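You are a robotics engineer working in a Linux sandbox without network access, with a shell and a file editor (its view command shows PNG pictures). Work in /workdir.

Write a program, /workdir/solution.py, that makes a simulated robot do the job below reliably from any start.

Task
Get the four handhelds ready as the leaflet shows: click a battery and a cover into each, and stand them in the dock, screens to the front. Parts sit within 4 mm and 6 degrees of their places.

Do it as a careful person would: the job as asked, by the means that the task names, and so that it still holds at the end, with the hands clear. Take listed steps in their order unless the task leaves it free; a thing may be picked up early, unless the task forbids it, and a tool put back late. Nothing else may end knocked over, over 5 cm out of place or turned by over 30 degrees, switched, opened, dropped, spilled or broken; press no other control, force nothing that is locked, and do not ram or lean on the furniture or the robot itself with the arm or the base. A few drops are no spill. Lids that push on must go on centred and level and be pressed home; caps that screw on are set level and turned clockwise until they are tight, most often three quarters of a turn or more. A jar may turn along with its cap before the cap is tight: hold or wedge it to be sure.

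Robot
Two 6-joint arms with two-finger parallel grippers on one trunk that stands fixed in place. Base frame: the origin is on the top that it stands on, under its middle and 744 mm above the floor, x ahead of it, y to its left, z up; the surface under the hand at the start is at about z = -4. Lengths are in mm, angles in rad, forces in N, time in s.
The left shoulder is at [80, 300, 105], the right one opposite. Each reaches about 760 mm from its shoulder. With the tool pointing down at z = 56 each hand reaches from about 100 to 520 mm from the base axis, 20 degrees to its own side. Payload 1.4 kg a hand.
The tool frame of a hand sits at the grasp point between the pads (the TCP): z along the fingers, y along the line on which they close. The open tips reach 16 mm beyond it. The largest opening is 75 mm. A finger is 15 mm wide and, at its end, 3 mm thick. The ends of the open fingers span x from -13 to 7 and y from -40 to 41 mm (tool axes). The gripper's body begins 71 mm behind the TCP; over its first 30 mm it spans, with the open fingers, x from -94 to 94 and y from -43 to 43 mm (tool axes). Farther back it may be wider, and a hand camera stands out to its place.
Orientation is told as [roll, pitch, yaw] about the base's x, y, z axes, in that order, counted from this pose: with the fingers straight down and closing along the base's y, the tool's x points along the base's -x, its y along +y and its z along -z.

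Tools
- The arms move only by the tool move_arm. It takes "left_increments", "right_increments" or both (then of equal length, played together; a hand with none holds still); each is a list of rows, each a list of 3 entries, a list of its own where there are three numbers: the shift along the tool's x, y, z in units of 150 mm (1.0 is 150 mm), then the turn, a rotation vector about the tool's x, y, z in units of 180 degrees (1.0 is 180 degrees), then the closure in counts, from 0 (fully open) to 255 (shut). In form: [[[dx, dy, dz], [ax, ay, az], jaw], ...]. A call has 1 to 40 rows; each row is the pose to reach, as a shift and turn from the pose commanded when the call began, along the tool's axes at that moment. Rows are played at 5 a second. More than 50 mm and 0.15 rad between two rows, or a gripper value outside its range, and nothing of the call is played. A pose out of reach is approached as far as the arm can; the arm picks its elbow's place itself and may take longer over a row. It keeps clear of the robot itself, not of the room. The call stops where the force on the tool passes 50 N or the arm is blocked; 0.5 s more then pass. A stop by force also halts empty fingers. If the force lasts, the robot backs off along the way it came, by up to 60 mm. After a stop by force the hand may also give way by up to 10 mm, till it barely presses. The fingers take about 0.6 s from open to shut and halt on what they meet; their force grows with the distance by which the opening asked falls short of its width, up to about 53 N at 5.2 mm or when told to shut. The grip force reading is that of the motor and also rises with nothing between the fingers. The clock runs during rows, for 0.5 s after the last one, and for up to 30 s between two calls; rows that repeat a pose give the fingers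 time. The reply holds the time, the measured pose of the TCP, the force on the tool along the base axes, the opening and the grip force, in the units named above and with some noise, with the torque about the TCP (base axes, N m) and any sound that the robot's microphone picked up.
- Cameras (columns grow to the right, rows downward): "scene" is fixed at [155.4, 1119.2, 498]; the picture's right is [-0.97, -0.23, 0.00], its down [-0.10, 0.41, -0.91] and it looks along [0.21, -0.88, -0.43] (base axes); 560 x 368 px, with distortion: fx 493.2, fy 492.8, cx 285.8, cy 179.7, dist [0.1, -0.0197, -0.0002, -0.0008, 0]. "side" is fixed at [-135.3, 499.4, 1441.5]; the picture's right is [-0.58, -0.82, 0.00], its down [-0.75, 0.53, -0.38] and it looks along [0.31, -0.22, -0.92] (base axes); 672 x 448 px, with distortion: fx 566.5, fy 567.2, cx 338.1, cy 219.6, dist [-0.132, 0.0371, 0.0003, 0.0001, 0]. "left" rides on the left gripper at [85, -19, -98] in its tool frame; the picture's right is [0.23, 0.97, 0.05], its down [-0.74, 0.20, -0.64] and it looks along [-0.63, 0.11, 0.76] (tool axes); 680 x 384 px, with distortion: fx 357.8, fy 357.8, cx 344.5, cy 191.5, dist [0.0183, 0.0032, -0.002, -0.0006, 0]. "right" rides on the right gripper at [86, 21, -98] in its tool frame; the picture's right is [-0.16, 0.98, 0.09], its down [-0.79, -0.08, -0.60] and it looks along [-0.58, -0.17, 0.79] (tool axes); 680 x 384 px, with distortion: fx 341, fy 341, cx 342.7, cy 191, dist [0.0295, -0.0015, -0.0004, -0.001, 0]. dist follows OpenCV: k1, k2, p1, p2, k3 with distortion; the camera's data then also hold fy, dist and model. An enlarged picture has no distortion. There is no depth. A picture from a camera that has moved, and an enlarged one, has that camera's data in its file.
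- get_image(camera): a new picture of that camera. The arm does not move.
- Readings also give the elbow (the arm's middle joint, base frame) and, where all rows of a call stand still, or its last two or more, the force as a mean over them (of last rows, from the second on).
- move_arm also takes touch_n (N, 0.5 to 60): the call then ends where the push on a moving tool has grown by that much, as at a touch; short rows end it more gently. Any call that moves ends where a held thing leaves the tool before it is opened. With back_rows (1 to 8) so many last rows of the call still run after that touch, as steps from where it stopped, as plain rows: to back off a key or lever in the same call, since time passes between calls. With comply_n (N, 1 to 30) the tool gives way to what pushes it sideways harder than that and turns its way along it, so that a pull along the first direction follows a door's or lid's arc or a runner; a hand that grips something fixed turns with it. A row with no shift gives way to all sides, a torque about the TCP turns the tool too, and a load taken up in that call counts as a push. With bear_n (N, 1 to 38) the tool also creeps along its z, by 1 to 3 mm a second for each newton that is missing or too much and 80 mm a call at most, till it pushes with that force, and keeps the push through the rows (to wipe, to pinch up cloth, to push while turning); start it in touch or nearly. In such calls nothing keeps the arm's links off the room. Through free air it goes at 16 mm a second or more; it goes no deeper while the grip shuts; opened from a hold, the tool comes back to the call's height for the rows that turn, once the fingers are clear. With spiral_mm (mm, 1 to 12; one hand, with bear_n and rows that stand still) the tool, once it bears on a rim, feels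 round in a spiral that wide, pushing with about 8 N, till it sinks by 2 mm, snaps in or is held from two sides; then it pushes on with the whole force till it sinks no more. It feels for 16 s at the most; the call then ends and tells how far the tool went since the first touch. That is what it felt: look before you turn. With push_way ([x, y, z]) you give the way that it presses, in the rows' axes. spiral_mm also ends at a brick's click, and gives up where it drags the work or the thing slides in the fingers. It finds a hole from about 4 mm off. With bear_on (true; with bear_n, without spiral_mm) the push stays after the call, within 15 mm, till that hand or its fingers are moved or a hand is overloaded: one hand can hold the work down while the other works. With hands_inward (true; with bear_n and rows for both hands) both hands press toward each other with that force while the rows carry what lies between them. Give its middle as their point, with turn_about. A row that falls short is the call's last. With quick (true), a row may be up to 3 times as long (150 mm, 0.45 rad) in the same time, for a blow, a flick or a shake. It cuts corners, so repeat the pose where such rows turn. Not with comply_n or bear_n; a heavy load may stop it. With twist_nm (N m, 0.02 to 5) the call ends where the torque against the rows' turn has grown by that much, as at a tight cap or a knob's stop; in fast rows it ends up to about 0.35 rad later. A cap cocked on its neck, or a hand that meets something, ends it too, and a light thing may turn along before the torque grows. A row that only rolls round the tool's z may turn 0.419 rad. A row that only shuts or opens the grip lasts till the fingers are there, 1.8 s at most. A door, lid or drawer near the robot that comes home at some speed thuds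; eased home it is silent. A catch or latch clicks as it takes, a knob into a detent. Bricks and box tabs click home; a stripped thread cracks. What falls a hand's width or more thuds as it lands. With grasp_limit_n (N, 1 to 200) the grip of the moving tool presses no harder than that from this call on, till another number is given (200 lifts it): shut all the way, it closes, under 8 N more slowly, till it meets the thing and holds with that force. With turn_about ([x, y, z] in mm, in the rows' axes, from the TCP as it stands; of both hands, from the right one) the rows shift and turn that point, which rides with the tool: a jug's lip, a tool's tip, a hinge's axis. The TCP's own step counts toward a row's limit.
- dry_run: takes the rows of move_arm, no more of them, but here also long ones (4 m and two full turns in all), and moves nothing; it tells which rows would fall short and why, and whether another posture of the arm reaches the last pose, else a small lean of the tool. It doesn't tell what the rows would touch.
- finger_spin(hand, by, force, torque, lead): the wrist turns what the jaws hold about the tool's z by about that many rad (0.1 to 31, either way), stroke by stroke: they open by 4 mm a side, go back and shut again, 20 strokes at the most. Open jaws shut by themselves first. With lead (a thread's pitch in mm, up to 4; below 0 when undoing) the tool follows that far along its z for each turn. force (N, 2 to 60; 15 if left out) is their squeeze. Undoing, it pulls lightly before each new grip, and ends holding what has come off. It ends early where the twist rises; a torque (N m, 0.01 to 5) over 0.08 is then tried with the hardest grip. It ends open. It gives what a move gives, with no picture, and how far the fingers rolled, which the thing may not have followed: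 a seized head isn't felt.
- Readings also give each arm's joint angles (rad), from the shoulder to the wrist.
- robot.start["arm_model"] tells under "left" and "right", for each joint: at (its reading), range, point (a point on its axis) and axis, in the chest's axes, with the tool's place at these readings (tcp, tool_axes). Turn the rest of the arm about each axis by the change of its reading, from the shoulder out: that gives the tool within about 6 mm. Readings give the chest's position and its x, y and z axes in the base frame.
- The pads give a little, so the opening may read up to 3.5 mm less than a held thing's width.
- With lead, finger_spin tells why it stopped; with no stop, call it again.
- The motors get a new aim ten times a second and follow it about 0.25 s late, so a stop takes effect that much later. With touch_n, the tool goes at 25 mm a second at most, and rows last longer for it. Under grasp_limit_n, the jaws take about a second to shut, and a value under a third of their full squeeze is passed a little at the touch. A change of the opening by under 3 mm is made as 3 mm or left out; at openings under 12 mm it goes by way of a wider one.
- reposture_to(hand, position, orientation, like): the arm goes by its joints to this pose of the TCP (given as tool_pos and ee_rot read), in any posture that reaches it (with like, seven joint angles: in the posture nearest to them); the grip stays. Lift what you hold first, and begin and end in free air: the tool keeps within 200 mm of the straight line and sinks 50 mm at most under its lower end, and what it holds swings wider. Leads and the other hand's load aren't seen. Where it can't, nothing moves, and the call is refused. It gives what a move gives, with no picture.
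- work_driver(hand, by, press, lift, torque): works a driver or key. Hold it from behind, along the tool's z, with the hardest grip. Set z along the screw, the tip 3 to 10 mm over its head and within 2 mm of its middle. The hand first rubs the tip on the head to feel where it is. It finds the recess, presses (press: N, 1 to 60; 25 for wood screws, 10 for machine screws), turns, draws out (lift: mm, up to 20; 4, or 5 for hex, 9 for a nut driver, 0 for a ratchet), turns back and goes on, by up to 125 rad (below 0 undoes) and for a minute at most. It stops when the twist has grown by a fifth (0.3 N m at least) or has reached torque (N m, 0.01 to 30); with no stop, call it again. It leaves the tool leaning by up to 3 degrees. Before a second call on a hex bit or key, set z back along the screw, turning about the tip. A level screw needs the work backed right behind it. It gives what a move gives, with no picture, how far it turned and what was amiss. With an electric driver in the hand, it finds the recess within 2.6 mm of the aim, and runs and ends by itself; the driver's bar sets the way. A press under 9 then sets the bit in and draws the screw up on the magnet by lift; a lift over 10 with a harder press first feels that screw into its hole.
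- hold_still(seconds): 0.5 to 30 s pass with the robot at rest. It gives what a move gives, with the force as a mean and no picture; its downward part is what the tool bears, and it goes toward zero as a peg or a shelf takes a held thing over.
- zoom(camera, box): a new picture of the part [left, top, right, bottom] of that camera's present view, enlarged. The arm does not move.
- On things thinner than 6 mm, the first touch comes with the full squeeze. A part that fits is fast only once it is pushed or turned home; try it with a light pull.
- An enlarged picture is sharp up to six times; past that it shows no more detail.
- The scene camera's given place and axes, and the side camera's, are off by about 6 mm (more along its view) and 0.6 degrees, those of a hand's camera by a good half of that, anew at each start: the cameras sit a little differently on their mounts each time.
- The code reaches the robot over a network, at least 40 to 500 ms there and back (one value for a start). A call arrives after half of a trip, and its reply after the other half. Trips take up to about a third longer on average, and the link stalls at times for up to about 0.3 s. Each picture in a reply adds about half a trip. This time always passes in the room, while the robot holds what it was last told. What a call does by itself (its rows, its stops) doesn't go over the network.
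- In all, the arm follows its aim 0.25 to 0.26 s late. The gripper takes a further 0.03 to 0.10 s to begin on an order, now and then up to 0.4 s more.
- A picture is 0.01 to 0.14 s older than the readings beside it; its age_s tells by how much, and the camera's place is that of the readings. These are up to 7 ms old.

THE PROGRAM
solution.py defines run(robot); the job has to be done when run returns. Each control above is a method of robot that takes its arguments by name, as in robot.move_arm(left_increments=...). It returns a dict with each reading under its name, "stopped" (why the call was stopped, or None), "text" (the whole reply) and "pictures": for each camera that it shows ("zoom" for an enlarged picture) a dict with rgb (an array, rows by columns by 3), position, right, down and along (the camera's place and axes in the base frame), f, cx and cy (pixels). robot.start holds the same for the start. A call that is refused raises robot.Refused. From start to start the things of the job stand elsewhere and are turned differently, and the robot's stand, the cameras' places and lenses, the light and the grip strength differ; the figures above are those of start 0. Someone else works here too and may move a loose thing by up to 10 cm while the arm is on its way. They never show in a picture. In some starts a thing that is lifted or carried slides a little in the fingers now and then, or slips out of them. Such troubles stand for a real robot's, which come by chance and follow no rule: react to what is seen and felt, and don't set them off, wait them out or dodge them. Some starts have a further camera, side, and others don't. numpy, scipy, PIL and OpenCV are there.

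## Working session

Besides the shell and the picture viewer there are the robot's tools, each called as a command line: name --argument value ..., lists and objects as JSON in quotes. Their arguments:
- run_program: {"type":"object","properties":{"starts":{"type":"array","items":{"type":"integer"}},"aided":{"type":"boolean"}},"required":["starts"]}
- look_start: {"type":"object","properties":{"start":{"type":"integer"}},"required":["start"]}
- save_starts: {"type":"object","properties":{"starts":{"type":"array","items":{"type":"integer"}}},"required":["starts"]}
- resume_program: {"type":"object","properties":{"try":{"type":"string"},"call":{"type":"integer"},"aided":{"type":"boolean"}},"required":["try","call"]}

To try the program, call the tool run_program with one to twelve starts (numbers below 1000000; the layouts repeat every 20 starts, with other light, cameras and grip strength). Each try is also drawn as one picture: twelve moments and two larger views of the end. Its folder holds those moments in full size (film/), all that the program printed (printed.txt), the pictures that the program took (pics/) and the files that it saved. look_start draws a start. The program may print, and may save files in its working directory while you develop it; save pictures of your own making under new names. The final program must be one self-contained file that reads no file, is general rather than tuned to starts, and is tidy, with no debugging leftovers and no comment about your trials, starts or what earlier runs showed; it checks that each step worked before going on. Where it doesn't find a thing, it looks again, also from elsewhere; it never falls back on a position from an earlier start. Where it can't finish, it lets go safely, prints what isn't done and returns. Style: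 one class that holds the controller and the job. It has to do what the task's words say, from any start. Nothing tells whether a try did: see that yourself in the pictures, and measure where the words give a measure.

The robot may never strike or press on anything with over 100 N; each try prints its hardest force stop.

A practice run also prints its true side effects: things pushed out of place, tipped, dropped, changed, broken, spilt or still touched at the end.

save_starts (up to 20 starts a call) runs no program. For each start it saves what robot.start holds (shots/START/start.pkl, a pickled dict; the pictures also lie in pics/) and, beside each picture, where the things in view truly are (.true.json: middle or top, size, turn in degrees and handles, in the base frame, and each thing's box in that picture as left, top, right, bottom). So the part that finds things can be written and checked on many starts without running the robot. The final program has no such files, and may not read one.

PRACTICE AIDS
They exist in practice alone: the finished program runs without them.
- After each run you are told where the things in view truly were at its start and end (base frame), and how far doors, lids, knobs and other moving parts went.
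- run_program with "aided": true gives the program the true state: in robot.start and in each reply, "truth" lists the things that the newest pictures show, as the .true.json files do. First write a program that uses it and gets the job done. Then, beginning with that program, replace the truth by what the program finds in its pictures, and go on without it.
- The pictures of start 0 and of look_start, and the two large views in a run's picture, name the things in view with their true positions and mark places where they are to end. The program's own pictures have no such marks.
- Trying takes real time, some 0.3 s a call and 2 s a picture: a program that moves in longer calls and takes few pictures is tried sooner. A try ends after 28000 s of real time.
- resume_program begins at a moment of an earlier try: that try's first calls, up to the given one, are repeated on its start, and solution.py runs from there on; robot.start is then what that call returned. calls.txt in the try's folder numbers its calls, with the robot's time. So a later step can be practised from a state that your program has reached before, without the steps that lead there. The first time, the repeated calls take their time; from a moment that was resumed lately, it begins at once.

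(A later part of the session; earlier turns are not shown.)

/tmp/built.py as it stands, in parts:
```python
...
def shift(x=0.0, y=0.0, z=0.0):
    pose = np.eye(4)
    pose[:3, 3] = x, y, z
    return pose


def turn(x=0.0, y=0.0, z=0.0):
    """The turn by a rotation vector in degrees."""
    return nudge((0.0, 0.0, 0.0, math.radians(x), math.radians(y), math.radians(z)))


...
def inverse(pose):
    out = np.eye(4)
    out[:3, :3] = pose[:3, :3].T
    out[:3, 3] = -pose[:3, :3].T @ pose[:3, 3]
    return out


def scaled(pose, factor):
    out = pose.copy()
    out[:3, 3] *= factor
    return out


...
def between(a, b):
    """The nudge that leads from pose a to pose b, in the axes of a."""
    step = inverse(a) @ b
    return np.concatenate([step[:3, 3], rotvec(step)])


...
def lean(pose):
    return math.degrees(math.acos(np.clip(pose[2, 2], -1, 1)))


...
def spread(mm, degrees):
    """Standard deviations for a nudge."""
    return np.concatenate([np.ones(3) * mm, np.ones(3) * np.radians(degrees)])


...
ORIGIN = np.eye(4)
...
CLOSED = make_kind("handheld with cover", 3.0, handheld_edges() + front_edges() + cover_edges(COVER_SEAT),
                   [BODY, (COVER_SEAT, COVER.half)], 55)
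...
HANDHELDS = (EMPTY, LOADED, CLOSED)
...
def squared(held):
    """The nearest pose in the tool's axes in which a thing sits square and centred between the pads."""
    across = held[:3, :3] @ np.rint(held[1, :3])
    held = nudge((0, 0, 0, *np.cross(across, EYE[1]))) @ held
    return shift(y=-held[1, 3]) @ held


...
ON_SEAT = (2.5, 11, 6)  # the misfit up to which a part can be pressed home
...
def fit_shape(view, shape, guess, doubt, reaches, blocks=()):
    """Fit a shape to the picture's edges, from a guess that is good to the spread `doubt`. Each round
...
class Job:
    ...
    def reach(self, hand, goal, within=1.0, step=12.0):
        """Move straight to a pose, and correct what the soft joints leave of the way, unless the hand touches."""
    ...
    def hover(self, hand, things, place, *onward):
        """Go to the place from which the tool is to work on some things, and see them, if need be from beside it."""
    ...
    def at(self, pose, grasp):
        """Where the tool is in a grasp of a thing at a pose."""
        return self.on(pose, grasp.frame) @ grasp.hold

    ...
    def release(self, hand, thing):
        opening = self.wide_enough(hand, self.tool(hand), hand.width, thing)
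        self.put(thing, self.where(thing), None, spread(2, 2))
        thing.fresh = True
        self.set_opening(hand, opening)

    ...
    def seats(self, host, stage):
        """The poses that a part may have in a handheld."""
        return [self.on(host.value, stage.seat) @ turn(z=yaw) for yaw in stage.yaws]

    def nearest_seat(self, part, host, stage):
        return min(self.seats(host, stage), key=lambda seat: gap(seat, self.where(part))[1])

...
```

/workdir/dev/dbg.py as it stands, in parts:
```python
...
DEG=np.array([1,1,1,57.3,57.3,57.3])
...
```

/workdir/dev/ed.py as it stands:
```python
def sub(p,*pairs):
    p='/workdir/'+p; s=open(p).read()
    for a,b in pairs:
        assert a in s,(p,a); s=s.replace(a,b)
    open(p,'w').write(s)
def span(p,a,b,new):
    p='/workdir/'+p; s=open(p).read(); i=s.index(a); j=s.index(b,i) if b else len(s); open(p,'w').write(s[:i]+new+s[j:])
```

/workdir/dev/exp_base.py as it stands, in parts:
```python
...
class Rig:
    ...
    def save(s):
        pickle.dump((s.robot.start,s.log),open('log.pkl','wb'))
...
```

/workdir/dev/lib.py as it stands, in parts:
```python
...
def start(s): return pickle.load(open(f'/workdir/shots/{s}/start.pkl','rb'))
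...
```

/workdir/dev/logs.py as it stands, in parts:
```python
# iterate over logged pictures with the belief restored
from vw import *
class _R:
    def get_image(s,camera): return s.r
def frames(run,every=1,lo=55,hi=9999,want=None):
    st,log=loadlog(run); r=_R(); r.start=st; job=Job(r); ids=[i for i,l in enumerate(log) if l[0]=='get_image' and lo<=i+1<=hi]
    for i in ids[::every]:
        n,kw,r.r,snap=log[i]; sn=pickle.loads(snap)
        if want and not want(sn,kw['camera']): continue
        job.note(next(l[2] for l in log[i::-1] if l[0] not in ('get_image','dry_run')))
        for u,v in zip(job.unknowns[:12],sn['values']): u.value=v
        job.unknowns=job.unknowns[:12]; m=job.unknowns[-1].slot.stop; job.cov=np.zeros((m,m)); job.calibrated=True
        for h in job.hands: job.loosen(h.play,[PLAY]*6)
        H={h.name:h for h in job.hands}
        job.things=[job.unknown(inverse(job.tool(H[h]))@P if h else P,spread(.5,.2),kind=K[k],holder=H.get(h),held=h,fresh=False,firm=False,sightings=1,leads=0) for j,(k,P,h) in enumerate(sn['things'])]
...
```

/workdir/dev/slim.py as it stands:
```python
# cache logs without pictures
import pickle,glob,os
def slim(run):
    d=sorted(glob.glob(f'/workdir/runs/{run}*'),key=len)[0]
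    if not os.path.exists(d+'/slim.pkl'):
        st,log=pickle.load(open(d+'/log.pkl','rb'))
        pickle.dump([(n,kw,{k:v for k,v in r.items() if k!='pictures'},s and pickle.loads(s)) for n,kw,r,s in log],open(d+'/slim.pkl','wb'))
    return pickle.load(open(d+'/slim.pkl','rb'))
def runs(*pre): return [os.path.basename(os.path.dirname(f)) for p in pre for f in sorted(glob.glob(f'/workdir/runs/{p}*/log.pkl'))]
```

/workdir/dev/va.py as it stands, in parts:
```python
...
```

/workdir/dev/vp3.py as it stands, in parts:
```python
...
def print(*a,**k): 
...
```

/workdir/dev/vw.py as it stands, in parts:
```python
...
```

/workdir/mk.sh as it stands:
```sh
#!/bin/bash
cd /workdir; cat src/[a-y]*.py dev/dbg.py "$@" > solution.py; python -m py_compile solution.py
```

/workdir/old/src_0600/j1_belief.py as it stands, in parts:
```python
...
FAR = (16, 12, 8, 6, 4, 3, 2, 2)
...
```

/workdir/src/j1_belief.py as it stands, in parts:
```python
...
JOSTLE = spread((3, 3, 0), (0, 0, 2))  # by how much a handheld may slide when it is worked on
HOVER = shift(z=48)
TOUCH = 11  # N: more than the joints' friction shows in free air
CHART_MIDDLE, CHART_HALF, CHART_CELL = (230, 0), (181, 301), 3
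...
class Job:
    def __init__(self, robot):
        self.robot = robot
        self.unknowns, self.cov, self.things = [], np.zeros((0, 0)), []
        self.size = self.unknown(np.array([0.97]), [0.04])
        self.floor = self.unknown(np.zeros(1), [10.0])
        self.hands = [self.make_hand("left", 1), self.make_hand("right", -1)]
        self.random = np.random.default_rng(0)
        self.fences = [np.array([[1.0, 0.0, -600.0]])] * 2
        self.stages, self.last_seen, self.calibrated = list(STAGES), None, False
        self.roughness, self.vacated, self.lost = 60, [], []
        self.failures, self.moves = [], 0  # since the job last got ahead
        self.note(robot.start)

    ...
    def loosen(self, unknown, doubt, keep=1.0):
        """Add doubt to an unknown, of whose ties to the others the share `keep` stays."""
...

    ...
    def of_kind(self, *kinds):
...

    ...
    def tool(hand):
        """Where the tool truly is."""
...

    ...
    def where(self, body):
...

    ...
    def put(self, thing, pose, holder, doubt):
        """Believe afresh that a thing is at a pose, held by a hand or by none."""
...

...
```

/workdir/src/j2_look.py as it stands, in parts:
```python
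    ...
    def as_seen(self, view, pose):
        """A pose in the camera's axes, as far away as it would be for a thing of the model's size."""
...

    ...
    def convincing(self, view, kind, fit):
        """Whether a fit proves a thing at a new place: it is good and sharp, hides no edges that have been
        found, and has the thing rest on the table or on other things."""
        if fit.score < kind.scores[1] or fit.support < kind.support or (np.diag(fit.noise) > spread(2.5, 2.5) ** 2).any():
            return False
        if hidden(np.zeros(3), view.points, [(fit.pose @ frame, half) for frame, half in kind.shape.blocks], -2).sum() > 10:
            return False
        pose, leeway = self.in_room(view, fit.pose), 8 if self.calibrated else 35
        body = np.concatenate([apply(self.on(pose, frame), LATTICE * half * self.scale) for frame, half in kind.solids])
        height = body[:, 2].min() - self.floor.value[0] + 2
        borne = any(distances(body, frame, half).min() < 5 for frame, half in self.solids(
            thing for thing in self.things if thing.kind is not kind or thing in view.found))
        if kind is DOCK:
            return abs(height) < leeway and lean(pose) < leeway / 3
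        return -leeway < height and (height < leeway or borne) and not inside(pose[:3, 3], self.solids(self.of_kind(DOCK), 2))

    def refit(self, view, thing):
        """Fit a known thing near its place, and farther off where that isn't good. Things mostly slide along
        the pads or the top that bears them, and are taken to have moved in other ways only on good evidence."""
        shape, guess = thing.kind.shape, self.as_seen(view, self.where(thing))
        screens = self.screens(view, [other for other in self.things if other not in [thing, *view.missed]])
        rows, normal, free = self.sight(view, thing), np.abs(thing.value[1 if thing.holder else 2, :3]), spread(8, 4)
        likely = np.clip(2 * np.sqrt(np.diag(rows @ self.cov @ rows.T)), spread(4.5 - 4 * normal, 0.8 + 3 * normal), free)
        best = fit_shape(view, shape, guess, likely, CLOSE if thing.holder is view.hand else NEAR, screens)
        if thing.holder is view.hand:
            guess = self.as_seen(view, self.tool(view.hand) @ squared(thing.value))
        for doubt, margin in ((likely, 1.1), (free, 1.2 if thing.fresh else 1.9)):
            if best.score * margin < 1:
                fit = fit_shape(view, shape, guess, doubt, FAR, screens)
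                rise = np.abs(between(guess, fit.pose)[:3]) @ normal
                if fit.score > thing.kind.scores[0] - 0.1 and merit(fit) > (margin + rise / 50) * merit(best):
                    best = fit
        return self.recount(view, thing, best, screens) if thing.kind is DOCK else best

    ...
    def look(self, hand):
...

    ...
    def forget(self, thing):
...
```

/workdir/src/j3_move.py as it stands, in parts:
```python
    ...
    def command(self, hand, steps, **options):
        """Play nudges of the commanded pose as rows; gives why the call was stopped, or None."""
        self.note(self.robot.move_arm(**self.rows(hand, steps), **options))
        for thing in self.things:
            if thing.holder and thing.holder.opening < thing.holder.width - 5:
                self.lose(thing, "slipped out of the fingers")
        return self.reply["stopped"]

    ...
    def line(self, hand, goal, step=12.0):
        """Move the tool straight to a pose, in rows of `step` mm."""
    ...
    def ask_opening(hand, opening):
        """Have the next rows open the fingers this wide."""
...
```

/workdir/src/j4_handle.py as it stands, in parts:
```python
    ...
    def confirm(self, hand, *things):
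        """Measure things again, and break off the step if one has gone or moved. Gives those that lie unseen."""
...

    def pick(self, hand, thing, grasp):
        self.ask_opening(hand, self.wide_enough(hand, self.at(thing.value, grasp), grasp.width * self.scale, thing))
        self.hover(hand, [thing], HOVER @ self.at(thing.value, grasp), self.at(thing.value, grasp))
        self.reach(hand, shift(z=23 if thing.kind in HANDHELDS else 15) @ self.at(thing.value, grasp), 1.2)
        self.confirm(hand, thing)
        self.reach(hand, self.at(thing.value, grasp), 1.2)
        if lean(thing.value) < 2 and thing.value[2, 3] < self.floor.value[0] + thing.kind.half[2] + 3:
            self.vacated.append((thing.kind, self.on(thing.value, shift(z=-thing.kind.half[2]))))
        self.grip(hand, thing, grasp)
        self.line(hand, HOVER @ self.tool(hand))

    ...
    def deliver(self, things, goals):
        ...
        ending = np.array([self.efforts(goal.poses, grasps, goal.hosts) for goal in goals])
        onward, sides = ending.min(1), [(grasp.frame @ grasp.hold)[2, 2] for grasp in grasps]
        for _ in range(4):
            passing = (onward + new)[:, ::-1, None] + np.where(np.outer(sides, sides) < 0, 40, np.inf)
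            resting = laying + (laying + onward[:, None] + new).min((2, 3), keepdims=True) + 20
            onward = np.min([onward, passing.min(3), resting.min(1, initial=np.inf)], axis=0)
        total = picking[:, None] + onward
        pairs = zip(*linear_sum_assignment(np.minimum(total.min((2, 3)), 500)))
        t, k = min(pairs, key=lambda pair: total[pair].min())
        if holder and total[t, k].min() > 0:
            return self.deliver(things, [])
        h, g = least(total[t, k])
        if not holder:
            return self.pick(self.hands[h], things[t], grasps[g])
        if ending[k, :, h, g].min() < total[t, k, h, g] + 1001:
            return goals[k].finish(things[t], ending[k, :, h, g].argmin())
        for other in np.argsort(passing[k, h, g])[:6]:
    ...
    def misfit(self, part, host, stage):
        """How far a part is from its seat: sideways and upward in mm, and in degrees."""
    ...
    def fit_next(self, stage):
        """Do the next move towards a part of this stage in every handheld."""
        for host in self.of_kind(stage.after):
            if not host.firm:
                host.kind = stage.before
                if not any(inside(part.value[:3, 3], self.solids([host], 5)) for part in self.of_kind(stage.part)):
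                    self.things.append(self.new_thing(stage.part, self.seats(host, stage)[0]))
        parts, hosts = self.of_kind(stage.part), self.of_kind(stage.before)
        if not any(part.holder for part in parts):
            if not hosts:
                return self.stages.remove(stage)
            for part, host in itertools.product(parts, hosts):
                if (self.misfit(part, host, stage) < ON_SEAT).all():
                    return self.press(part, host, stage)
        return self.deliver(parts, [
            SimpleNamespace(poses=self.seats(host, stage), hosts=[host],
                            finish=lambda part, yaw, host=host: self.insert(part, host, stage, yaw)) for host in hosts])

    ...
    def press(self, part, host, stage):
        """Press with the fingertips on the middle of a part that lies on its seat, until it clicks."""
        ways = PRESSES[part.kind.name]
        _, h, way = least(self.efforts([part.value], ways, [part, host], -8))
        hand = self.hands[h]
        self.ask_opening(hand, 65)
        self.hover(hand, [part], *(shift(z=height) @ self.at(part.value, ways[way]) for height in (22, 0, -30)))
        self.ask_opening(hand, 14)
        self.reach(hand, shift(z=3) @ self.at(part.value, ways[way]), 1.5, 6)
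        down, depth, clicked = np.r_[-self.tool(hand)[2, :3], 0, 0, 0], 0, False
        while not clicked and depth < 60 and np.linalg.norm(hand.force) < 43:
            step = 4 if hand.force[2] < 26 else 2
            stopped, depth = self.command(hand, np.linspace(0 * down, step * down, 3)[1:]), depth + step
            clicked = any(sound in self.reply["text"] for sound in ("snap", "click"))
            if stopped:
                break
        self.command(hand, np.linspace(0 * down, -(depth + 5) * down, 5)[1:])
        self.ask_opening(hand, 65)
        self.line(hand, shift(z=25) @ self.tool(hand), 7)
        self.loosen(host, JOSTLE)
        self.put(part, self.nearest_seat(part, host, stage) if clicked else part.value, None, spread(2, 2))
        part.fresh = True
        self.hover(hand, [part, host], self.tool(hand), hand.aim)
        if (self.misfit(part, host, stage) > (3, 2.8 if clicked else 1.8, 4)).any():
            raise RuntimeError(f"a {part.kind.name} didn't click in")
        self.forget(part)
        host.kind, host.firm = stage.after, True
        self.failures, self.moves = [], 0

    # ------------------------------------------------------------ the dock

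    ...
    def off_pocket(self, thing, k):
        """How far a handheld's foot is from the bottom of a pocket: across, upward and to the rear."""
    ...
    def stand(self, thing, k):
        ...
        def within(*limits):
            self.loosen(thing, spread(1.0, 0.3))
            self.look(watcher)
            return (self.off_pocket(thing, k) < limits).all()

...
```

```bash
cd /workdir/dev && cat rel.py; export OMP_NUM_THREADS=1 OPENBLAS_NUM_THREADS=1; python rel.py 025 2>&1 | tail -52; cat e6.py
```

```text
from lib import *
from slim import *
R={'battery':[],'cover':[]}
for run in runs(*sys.argv[1:]):
    log=slim(run); ids=[i for i,l in enumerate(log) if l[0]=='get_image']
    for a,b,c in zip(ids,ids[1:],ids[2:]):
        A,B,C=log[a][3],log[b][3],log[c][3]
        held=[t for t in A['things'] if t[2] and t[0] in R]
        if not held or any(t[2] for t in B['things']): continue
        k,P,h=held[0]; st=STAGES[k=='cover']
        def mis(S):
            H=min((t[1] for t in S['things'] if t[0].startswith('hand')),key=lambda H:gap(H,P)[0]); ps=[t[1] for t in S['things'] if t[0]==k and gap(t[1],P)[0]<30]
            if not ps or gap(H,P)[0]>45: return None,H
            return min((between(H@scaled(st.seat,S['scale'])@turn(z=y),ps[0]) for y in st.yaws),key=lambda v:v[3:]@v[3:])*[1,1,1,57.3,57.3,57.3],H
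        (m0,H0),(m1,H1)=mis(B),mis(C)
        if m0 is None: continue
        F=next(l[2] for l in log[a::-1] if l[0]=='move_arm')[h+'_force']
        if m1 is None: m1=np.full(6,99)
        R[k].append((run,b+1,np.r_[math.hypot(*m0[:2]),m0[2],np.linalg.norm(m0[3:5]),abs(m0[5]),math.hypot(*m1[:2]),m1[2],np.linalg.norm(m1[3:]),gap(H0,H1)[0],F[2]]))
for k,L in R.items():
    M=np.array([x[2] for x in L]); print(k,len(L),'before: side up tilt yaw | after: side up ang | host moved, Fz')
    for q in (0,10,50,90,100): print('  ',q,np.percentile(M,q,axis=0).round(1))
    for lo,hi in ((0,4),(4,5),(5,6),(6,7),(7,7.5),(7.5,20)):
        S=M[(M[:,1]>=lo)&(M[:,1]<hi)]
        if len(S): print('   up',lo,hi,'n',len(S),'med',np.median(S,0).round(1),'max host',S[:,7].max().round(1),'bad',(S[:,4]>2).sum())
    for run,i,m in [x for x in L if x[2][4]>1.5 or x[2][7]>2]: print('    ',run,i,m.round(1))
battery 48 before: side up tilt yaw | after: side up ang | host moved, Fz
   0 [ 0.1  5.   0.   0.   0.1  5.3  0.1  0.1 -0.2]
   10 [0.1 5.7 0.1 0.  0.1 5.7 0.2 0.2 1.2]
   50 [0.3 6.2 0.2 0.1 0.3 6.7 0.3 0.5 2.4]
   90 [0.6 7.  0.4 0.3 0.6 7.7 0.5 1.  4. ]
   100 [1.  7.5 0.5 0.5 0.7 8.5 1.4 1.5 7.8]
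   up 5 6 n 15 med [0.3 5.8 0.2 0.1 0.3 6.3 0.3 0.4 3.7] max host 0.8 bad 0
   up 6 7 n 28 med [0.3 6.4 0.2 0.1 0.3 6.7 0.4 0.5 2.3] max host 1.5 bad 0
   up 7 7.5 n 4 med [0.5 7.2 0.3 0.  0.4 7.5 0.3 0.9 1.2] max host 1.0 bad 0
   up 7.5 20 n 1 med [0.6 7.5 0.3 0.1 0.4 7.9 0.5 0.8 2.3] max host 0.8 bad 0
cover 50 before: side up tilt yaw | after: side up ang | host moved, Fz
   0 [ 0.1  1.5  0.1  0.   0.  -0.4  0.1  0.  -0.7]
   10 [ 0.4  3.5  0.1  0.   0.1  0.3  0.3  0.1 -0.1]
   50 [0.7 5.2 0.2 0.1 0.3 0.9 0.6 0.2 0.8]
   90 [1.2 6.6 0.3 0.3 0.8 1.8 1.2 0.4 1.7]
   100 [1.4 8.3 0.5 0.5 4.7 7.6 4.1 0.8 3.8]
   up 0 4 n 7 med [0.5 3.3 0.2 0.1 0.4 0.8 0.5 0.2 0.6] max host 0.8 bad 0
   up 4 5 n 10 med [0.7 4.3 0.2 0.1 0.3 1.  0.6 0.2 1.4] max host 0.5 bad 1
   up 5 6 n 23 med [0.8 5.4 0.2 0.1 0.5 0.9 0.7 0.3 0.8] max host 0.6 bad 1
   up 6 7 n 6 med [0.4 6.4 0.2 0.1 0.3 1.1 0.6 0.2 0.9] max host 0.3 bad 0
   up 7.5 20 n 4 med [0.6 7.9 0.2 0.1 0.2 1.1 0.6 0.3 1.5] max host 0.6 bad 0
     025_start60 276 [0.7 5.2 0.1 0.3 3.1 6.8 3.9 0.2 1.1]
     025_start60 299 [1.  4.8 0.2 0.  4.7 7.6 4.1 0.2 1.3]
RESUME=1
def exp(s):
    s.stages=s.stages[RESUME:]
    _sv=s.survey
    def sv():
        _sv(); show(s)
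    s.survey=sv
    try: s.run()
    finally: show(s)
```

```bash
cd /workdir && for f in runs/02[35]_*/trace.txt; do awk -v f=$f '/ STAND /{s=1;h=$0;n=0} / (PICK|LAY_DOWN|HAND_OVER|SEARCH|INSERT|PRESS)/{s=0} s&&/held not seen/{print substr(f,6,11), $0}' $f; done | head -40
```

```text
023_start41    #478 held not seen by right [(0.94, 70), (0.98, 18), (0.67, 11), (0.7, 12), (0.95, 101)]
023_start51    #565 held not seen by left [(0.54, 38), (0.53, 39), (0.95, 4), (0.85, 136), (0.85, 136)]
023_start51    #567 held not seen by left [(0.32, 10), (0.26, 9), (0.19, 75), (0.0, 0), (0.0, 0), (0.0, 0), (0.81, 124), (0.81, 124)]
023_start51    #569 held not seen by left [(0.42, 6), (0.18, 35), (0.26, 25), (0.0, 0), (0.0, 0), (0.0, 0), (0.81, 124), (0.81, 124)]
023_start54    #507 held not seen by left [(0.45, 27), (0.46, 27), (0.53, 25), (0.39, 3), (0.38, 3), (1.0, 3), (0.84, 138), (0.83, 138)]
023_start54    #509 held not seen by left [(0.32, 13), (0.31, 16), (0.49, 24), (0.0, 0), (0.0, 0), (0.0, 0), (0.82, 138), (0.82, 138)]
023_start54    #511 held not seen by left [(0.67, 44), (0.67, 44), (0.81, 137), (0.81, 137), (0.0, 0), (0.0, 0), (0.0, 0)]
023_start56    #524 held not seen by left [(0.6, 61), (0.6, 62), (0.81, 3), (0.84, 7), (0.84, 124), (0.85, 127)]
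023_start56    #541 held not seen by right [(0.12, 152), (0.38, 156), (0.38, 156), (0.99, 92), (1.0, 70)]
023_start58    #476 held not seen by left [(0.66, 40), (0.66, 40), (0.91, 133), (0.87, 3), (0.87, 3)]
023_start58    #478 held not seen by left [(0.65, 34), (0.65, 34), (0.88, 133), (0.88, 133), (0.0, 0), (0.0, 0), (0.0, 0)]
```

```bash
cd /workdir && grep -c NOVIEW runs/02[35]_*/trace.txt | grep -v ':0'; awk '/^#5[2-6][0-9]|#5[2-6][0-9] /' runs/023_start56/trace.txt | cut -c1-150 | head -20; awk '/#5[5-7][0-9] /' runs/023_start51/trace.txt | cut -c1-120 | head; cd dev; export OMP_NUM_THREADS=1 OPENBLAS_NUM_THREADS=1; python va.py 023_start56 524 541 556 +all +b0,0,680,384; cp m1.png m2.png; python va.py 023_start51 565 567 569 +all +b0,0,680,384; python -c "
import cv2,numpy as np
cv2.imwrite('m1.png',np.vstack([cv2.imread('m2.png'),cv2.imread('m1.png')]))"
```

```text
   #521 slid [ 0.9 -3.2  0.4 -0.7  0.4 -0.4]
   #524 held not seen by left [(0.6, 61), (0.6, 62), (0.81, 3), (0.84, 7), (0.84, 124), (0.85, 127)]
   #534 r F [-3.6 -5.  12.5] z 143.7 op 51.1
   #535 slid [-0.8  5.2 -3.   6.1 -0.3  0.2]
#536 t613 STAND coveH[487, 87, 130] 2
   #541 held not seen by right [(0.12, 152), (0.38, 156), (0.38, 156), (0.99, 92), (1.0, 70)]
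   #544 slid [ 0.8 -9.   1.8  0.1 -0.1 -0.1]
   #549 r F [-5.7 -6.7 10.3] z 148.4 op 51.1
   #550 slid [-0.9  4.6 -3.7  3.6 -0.2 -0.1]
#551 t629 LAY_DOWN coveH[492, 85, 127] [270, 6, 22, -91]
   #556 held not seen by right [(0.2, 143), (0.64, 133)]
#561 t644 PICK L coveH[278, 7, 21] g(90,-35,y36)
#555 t663 STAND coveH[331, 66, 198] 2
   #565 held not seen by left [(0.54, 38), (0.53, 39), (0.95, 4), (0.85, 136), (0.85, 136)]
   #567 held not seen by left [(0.32, 10), (0.26, 9), (0.19, 75), (0.0, 0), (0.0, 0), (0.0, 0), (0.81, 124), (0.81, 124)
   #569 held not seen by left [(0.42, 6), (0.18, 35), (0.26, 25), (0.0, 0), (0.0, 0), (0.0, 0), (0.81, 124), (0.81, 124)
#572 t684 SEARCH
```

View /workdir/dev/m1.png

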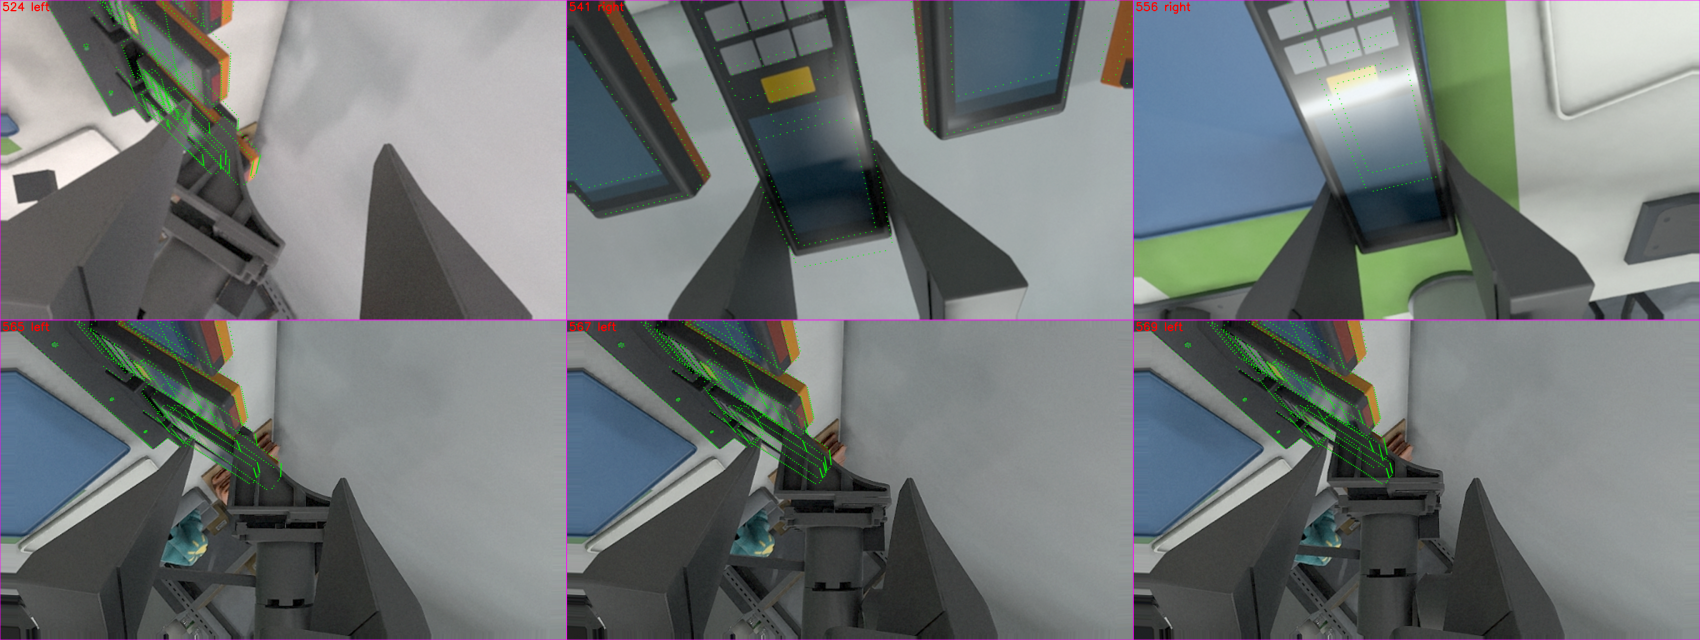

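```bash
cd /workdir/dev && cp -r ../src ../old/src_1140 && export OMP_NUM_THREADS=1 OPENBLAS_NUM_THREADS=1 && cat > /tmp/p1.py <<'E'
from ed import *
sub('src/j2_look.py',
("thing for thing in self.things if thing.kind is not kind or thing in view.found))",
 "thing for thing in self.things + self.lost if thing.kind is not kind or thing in view.found))"),
("""                    best = fit
        return self.recount""","""                    best = fit
        if thing.holder and best.score < 0.6 and best.amount > thing.kind.support:
            for slip in SLIPS:
                guess = self.as_seen(view, self.tool(thing.holder) @ slip @ squared(thing.value))
                fit = fit_shape(view, shape, guess, free, FAR, screens)
                if fit.score > thing.kind.scores[1] and fit.support > max(thing.kind.support, best.support):
                    best = fit
        return self.recount"""))
sub('src/j1_belief.py',
("HOVER = shift(z=48)\n","SLIPS = [turn(y=16 * a) @ shift(18 * x, 0, 18 * z) for a, x, z in itertools.product((-1, 0, 1), repeat=3)]  # in the fingers\nHOVER = shift(z=48)\n"),
("        self.failures, self.moves = [], 0  # since","        self.clicks, self.askew = 0, None\n        self.failures, self.moves = [], 0  # since"))
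sub('src/j3_move.py',
("""        for thing in self.things:
            if thing.holder and thing.holder.opening""","""        self.clicks += any(sound in self.reply["text"] for sound in ("snap", "click"))
        for thing in self.things:
            if thing.holder and thing.holder.opening"""))
span('src/j4_handle.py',"        down, depth, clicked =","    # ------------------------------------------------------------ the dock",'''        down, depth, heard = np.r_[-self.tool(hand)[2, :3], 0, 0, 0], 0, self.clicks
        while self.clicks == heard and depth < 60 and np.linalg.norm(hand.force) < 43:
            step = 4 if hand.force[2] < 26 else 2
            depth += step
            if self.command(hand, np.linspace(0 * down, step * down, 3)[1:]):
                break
        self.command(hand, np.linspace(0 * down, -(depth + 5) * down, 5)[1:])
        self.loosen(host, JOSTLE)
        fitted = sum(HANDHELDS.index(thing.kind) for thing in self.of_kind(*HANDHELDS))
        if self.clicks > min(heard, fitted):  # a part in a handheld that was found anew may have clicked before
            self.forget(part)
            host.kind, host.firm = stage.after, True
            self.failures, self.moves = [], 0
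        else:
            self.put(part, part.value, None, spread(2, 2))
            self.askew, part.fresh = part, True
        self.ask_opening(hand, 65)
        self.line(hand, shift(z=25) @ self.tool(hand), 7)
        self.confirm(hand, host)
        if self.askew:
            raise RuntimeError(f"a {part.kind.name} didn't click in")

''')
sub('src/j4_handle.py',
('''        """Do the next move towards a part of this stage in every handheld."""''','''        """Do the next move towards a part of this stage in every handheld. One that didn't click in is set anew."""'''),
("""        parts, hosts = self.of_kind(stage.part), self.of_kind(stage.before)
""","""        parts, hosts = self.of_kind(stage.part), self.of_kind(stage.before)
        askew, self.askew = self.askew, None
"""),
("                if (self.misfit(part, host, stage) < ON_SEAT).all():","                if part is not askew and (self.misfit(part, host, stage) < ON_SEAT).all():"),
("""        if lean(thing.value) < 2 and thing.value[2, 3] < self.floor.value[0] + thing.kind.half[2] + 3:
""","""        if self.lies_flat(thing):
"""),
("""    def pick(self, hand, thing, grasp):""","""    def lies_flat(self, thing):
        return lean(self.where(thing)) < 2 and self.where(thing)[2, 3] < self.floor.value[0] + thing.kind.half[2] + 3

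    def pick(self, hand, thing, grasp):"""),
("key=lambda pair: total[pair].min())","key=lambda pair: total[pair].min() + 100 * self.lies_flat(things[pair[0]]))"),
("""            self.look(watcher)
            return (self.off_pocket(thing, k) < limits).all()""","""            view = self.look(watcher)
            seen = thing in view.found or thing in self.look(hand).found
            return seen and (self.off_pocket(thing, k) < limits).all()"""))
E
PYTHONPATH=. python /tmp/p1.py; cat lib.py | head -20; cat > /tmp/t1.py <<'E'
from logs import *
import time
for run,lo,hi in (('023_start56',541,541),('023_start56',556,556),('026_start77',405,455),('023_start57',300,345)):
    for i,job,v in frames(run,1,lo,hi):
        h=[t for t in job.things if t.holder]
        if not h: continue
        t=h[0]; t0=time.time(); f=job.refit(v,t)
        print(run,i,v.hand.name,t.holder.name,'%.2f %d'%(f.score,f.amount),(between(job.as_seen(v,job.where(t)),f.pose)*[1,1,1,57,57,57]).round(1),'%.1fs'%(time.time()-t0))
E
PYTHONPATH=. python /tmp/t1.py
```

```text
import pickle, json, glob, sys, os, time
_src=''.join(open(f).read() for f in sorted(glob.glob('/workdir/src/*.py')))
open('/tmp/built.py','w').write(_src); exec(compile(_src,'/tmp/built.py','exec'))
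np.set_printoptions(precision=2,suppress=True,linewidth=200)
sys.path.insert(0,'/workdir/dev')
from mont import mont
def start(s): return pickle.load(open(f'/workdir/shots/{s}/start.pkl','rb'))
def truth(s):
    T={}
    for f in glob.glob(f'/workdir/shots/{s%20}/pics/*.true.json')+glob.glob(f'/workdir/shots/{s%20+20}/pics/*.true.json'):
        for t in json.load(open(f))['things']:
            if not any(k[0]==t['name'] and abs(k[1][0]-t['centre'][0])+abs(k[1][1]-t['centre'][1])<30 for k in T): T[(t['name'],tuple(t['centre']))]=t
    return list(T.values())
def tpose(t):
    T=lying(*t['centre'],t['yaw'])
    if t['name']=='charging dock': T[2,3]=t['foot_top_z'][0]
    return T
def draw(view,items,k=2,gamma=.7):
    o=cv2.resize(np.clip(view.colour[...,:3],0,255).astype(np.uint8)[...,::-1],None,fx=k,fy=k,interpolation=cv2.INTER_CUBIC)
    o=(255*(o/255.)**gamma).astype(np.uint8)Traceback (most recent call last):
  File "/tmp/t1.py", line 1, in <module>
    from logs import *
  File "/workdir/dev/logs.py", line 2, in <module>
    from vw import *
  File "/workdir/dev/vw.py", line 2, in <module>
    from lib import *
  File "/workdir/dev/lib.py", line 3, in <module>
    open('/tmp/built.py','w').write(_src); exec(compile(_src,'/tmp/built.py','exec'))
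                                           ~~~~^^^^^^^^^^^^^^^^^^^^^^^^^^^^^^^^^^^^^^
  File "/tmp/built.py", line 11, in <module>
    import cv2
ModuleNotFoundError: No module named 'cv2'
```

```bash
cd /workdir/dev && export OMP_NUM_THREADS=1 OPENBLAS_NUM_THREADS=1; cp /tmp/t1.py t1.py; python t1.py
```

```text
023_start56 541 right right 0.84 133 [ 1.  -8.3  0.5 -1.2  1.5 -0.1] 1.1s
023_start56 556 right right 0.64 133 [ 0.8 -4.9  2.8 -3.5  0.4 -0. ] 0.0s
026_start77 405 left right 0.80 121 [ 0.8  0.  -0.  -0.3  0.1  0.3] 0.0s
026_start77 410 right left 0.70 152 [ 0.8 -2.  -1.2 -0.3 -0.4 -0.7] 0.0s
026_start77 411 left left 0.73 85 [ 0.   1.3  1.5 -0.7  0.4  0.4] 0.0s
026_start77 420 left left 0.04 90 [ 0.3 -0.4  0.9  0.2 -0.   0. ] 0.8s
026_start77 423 right left 0.92 164 [ -8.9 -27.3 -19.1   9.5  -0.6  -9.5] 1.6s
026_start77 427 right left 0.66 150 [ -4.7 -16.3 -16.6   8.6  -0.2  -9. ] 0.1s
026_start77 429 right left 0.64 145 [ -5.2 -14.9 -18.7  10.7   0.4  -8.7] 0.1s
026_start77 431 right left 0.87 155 [ -5.  -18.6 -33.2  24.1   4.4  -6.4] 1.5s
026_start77 437 left left 0.05 88 [ 0.   0.  -0.5  1.5 -0.   0.2] 0.8s
026_start77 440 right left 0.65 167 [ -5.4  -8.5 -28.8  22.1   4.1  -4.8] 0.1s
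026_start77 444 right left 0.92 178 [ -4.9 -21.7 -33.8  24.6   4.5  -6.3] 1.5s
026_start77 446 right left 0.91 182 [ -4.9 -21.2 -33.3  24.7   4.5  -6.3] 1.5s
026_start77 448 right left 0.65 160 [ -4.8 -10.3 -28.5  23.2   4.3  -5.5] 0.1s
023_start57 303 right right 0.66 51 [-0.1  0.3  0.2  1.1  0.1  0.4] 0.0s
023_start57 307 right right 0.82 51 [-3.6 -1.8 -8.8  0.  -0.2 -0.1] 0.0s
023_start57 311 right right 0.82 51 [-3.6 -1.8 -8.8  0.1 -0.2 -0.1] 0.0s
023_start57 314 right right 0.81 51 [-3.6 -1.8 -8.8  0.1 -0.1 -0. ] 0.0s
023_start57 316 right right 0.83 51 [-3.6 -1.8 -8.8  0.1 -0.1 -0.1] 0.0s
023_start57 318 right right 0.81 50 [-3.6 -1.8 -8.8 -0.2 -0.3 -0.1] 0.0s
023_start57 322 right right 0.87 51 [-3.5 -1.7 -8.6  0.1 -0.  -0.2] 0.0s
023_start57 326 right right 0.86 55 [-3.4 -1.1 -7.   1.5 -0.6  0.1] 0.0s
023_start57 328 right right 0.85 51 [-3.6 -1.8 -8.7 -0.1 -0.3 -0.2] 0.0s
023_start57 332 right right 0.85 47 [-3.2 -1.5 -8.   0.6  0.  -0.4] 0.0s
023_start57 334 right right 0.85 50 [-3.6 -1.8 -8.7 -0.1 -0.2 -0.1] 0.0s
023_start57 338 right right 0.84 51 [-3.5 -1.8 -8.7  0.1 -0.  -0.2] 0.0s
023_start57 340 right right 0.86 48 [-2.   1.3 -4.8 -0.6 -0.4 -0. ] 0.0s
023_start57 342 right right 0.86 50 [-1.8  1.5 -4.3 -0.1 -0.2 -0.2] 0.0s
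023_start57 344 right right 0.83 50 [-3.6 -1.8 -8.7 -0.1 -0.2 -0.2] 0.0s
```

```bash
cd /workdir/dev && export OMP_NUM_THREADS=1 OPENBLAS_NUM_THREADS=1; cat > p1.py <<'E'
from ed import *
sub('src/j2_look.py',("        if thing.holder and best.score < 0.6 and best.amount > thing.kind.support:","        if thing.holder and thing.kind is CLOSED and best.score < CLOSED.scores[0] and best.amount > CLOSED.support:"),
("fit.score > thing.kind.scores[1] and fit.support > max(thing.kind.support, best.support)","fit.score > CLOSED.scores[1] and fit.support > max(CLOSED.support, best.support)"))
E
python p1.py; sed -i "s/,('023_start57',300,345)//" t1.py; python t1.py | cut -c1-90; cat > e8.py <<'E'
# release experiments with a battery
def exp(s):
    import io
    out=io.StringIO(); R=[]; r=np.random.default_rng(int(s.robot.start['pictures']['left']['rgb'].astype(int).sum()))
    class Done(Exception): pass
    def insert(part,host,stage,yaw):
        hand=part.holder; h=r.choice([2,4.5,8,10.5]); off=r.choice([0,0.9,1.6,2.2]); a=r.uniform(0,6.3); d=shift(off*math.cos(a),off*math.sin(a))
        def above(z): return s.seats(host,stage)[yaw]@d@shift(z=z)@inverse(part.value)
        s.hover(hand,[part,host],above(36),above(0))
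        for _ in range(2):
            s.reach(hand,above(13),.6); s.confirm(hand,part,host)
        s.line(hand,above(h),3); s.line(hand,above(h),3); s.confirm(hand,part,host)
        m0=between(s.nearest_seat(part,host,stage),s.where(part))*DEG; F=hand.force[2]; n=len(s.robot.log); c=s.clicks
        s.release(hand,part); s.loosen(host,JOSTLE); s.line(hand,shift(z=30)@s.tool(hand)); m1=np.full(3,99.)
        try:
            s.confirm(hand,part,host); m1=s.misfit(part,host,stage)
        finally: R.append(np.r_[n,h,off,m0[:3],F,m1,s.clicks]); np.save('rel.npy',np.array(R))
        s.moves=0; s.failures=[]
        if len(R)>=22: raise Done
        fitted=sum(HANDHELDS.index(t.kind) for t in s.of_kind(*HANDHELDS))
        if s.clicks>fitted or m1[1]<4: return
        g=SimpleNamespace(frame=ORIGIN,hold=inverse(hand.rel),width=hand.grasp.width)
        s.reach(hand,s.at(part.value,g),1.0); s.grip(hand,part,g); s.line(hand,shift(z=30)@s.tool(hand))
    _grip=s.grip
    def grip(hand,t,g):
        hand.rel=inverse(scaled(g.frame,s.scale)@g.hold); _grip(hand,t,g)
    s.insert=insert; s.grip=grip; s.stages=s.stages[:1]; 
    def dn(): raise Done
    s.dock_next=dn
    try:
        with contextlib.redirect_stdout(out):
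            try: s.run()
            except Done: pass
    finally:
        t=out.getvalue(); open('trace.txt','w').write(t); print(len(R),'releases',sum(x[7]>3 for x in R),'bad')
E
cd ..; ./mk.sh dev/e8.py
```

```text
023_start56 541 right right 0.84 133 [ 1.  -8.3  0.5 -1.2  1.5 -0.1] 1.4s
023_start56 556 right right 0.64 133 [ 0.8 -4.9  2.8 -3.5  0.4 -0. ] 1.3s
026_start77 405 left right 0.80 121 [ 0.8  0.  -0.  -0.3  0.1  0.3] 0.0s
026_start77 410 right left 0.70 152 [ 0.8 -2.  -1.2 -0.3 -0.4 -0.7] 1.0s
026_start77 411 left left 0.73 85 [ 0.   1.3  1.5 -0.7  0.4  0.4] 0.0s
026_start77 420 left left 0.04 90 [ 0.3 -0.4  0.9  0.2 -0.   0. ] 0.9s
026_start77 423 right left 0.92 164 [ -8.9 -27.3 -19.1   9.5  -0.6  -9.5] 1.8s
026_start77 427 right left 0.89 158 [ -6.9 -27.5 -18.9   9.5  -0.3  -9.6] 1.7s
026_start77 429 right left 0.87 153 [ -7.2 -26.1 -21.2  11.6   0.4  -9.3] 1.7s
026_start77 431 right left 0.87 155 [ -5.  -18.6 -33.2  24.1   4.4  -6.4] 1.6s
026_start77 437 left left 0.05 88 [ 0.   0.  -0.5  1.5 -0.   0.2] 0.9s
026_start77 440 right left 0.94 182 [ -6.7 -19.8 -33.5  24.1   4.2  -5.9] 1.7s
026_start77 444 right left 0.92 178 [ -4.9 -21.7 -33.8  24.6   4.5  -6.3] 1.6s
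026_start77 446 right left 0.91 182 [ -4.9 -21.2 -33.3  24.7   4.5  -6.3] 1.5s
026_start77 448 right left 0.91 180 [ -6.3 -21.1 -33.6  24.7   4.3  -6.3] 1.3s
```

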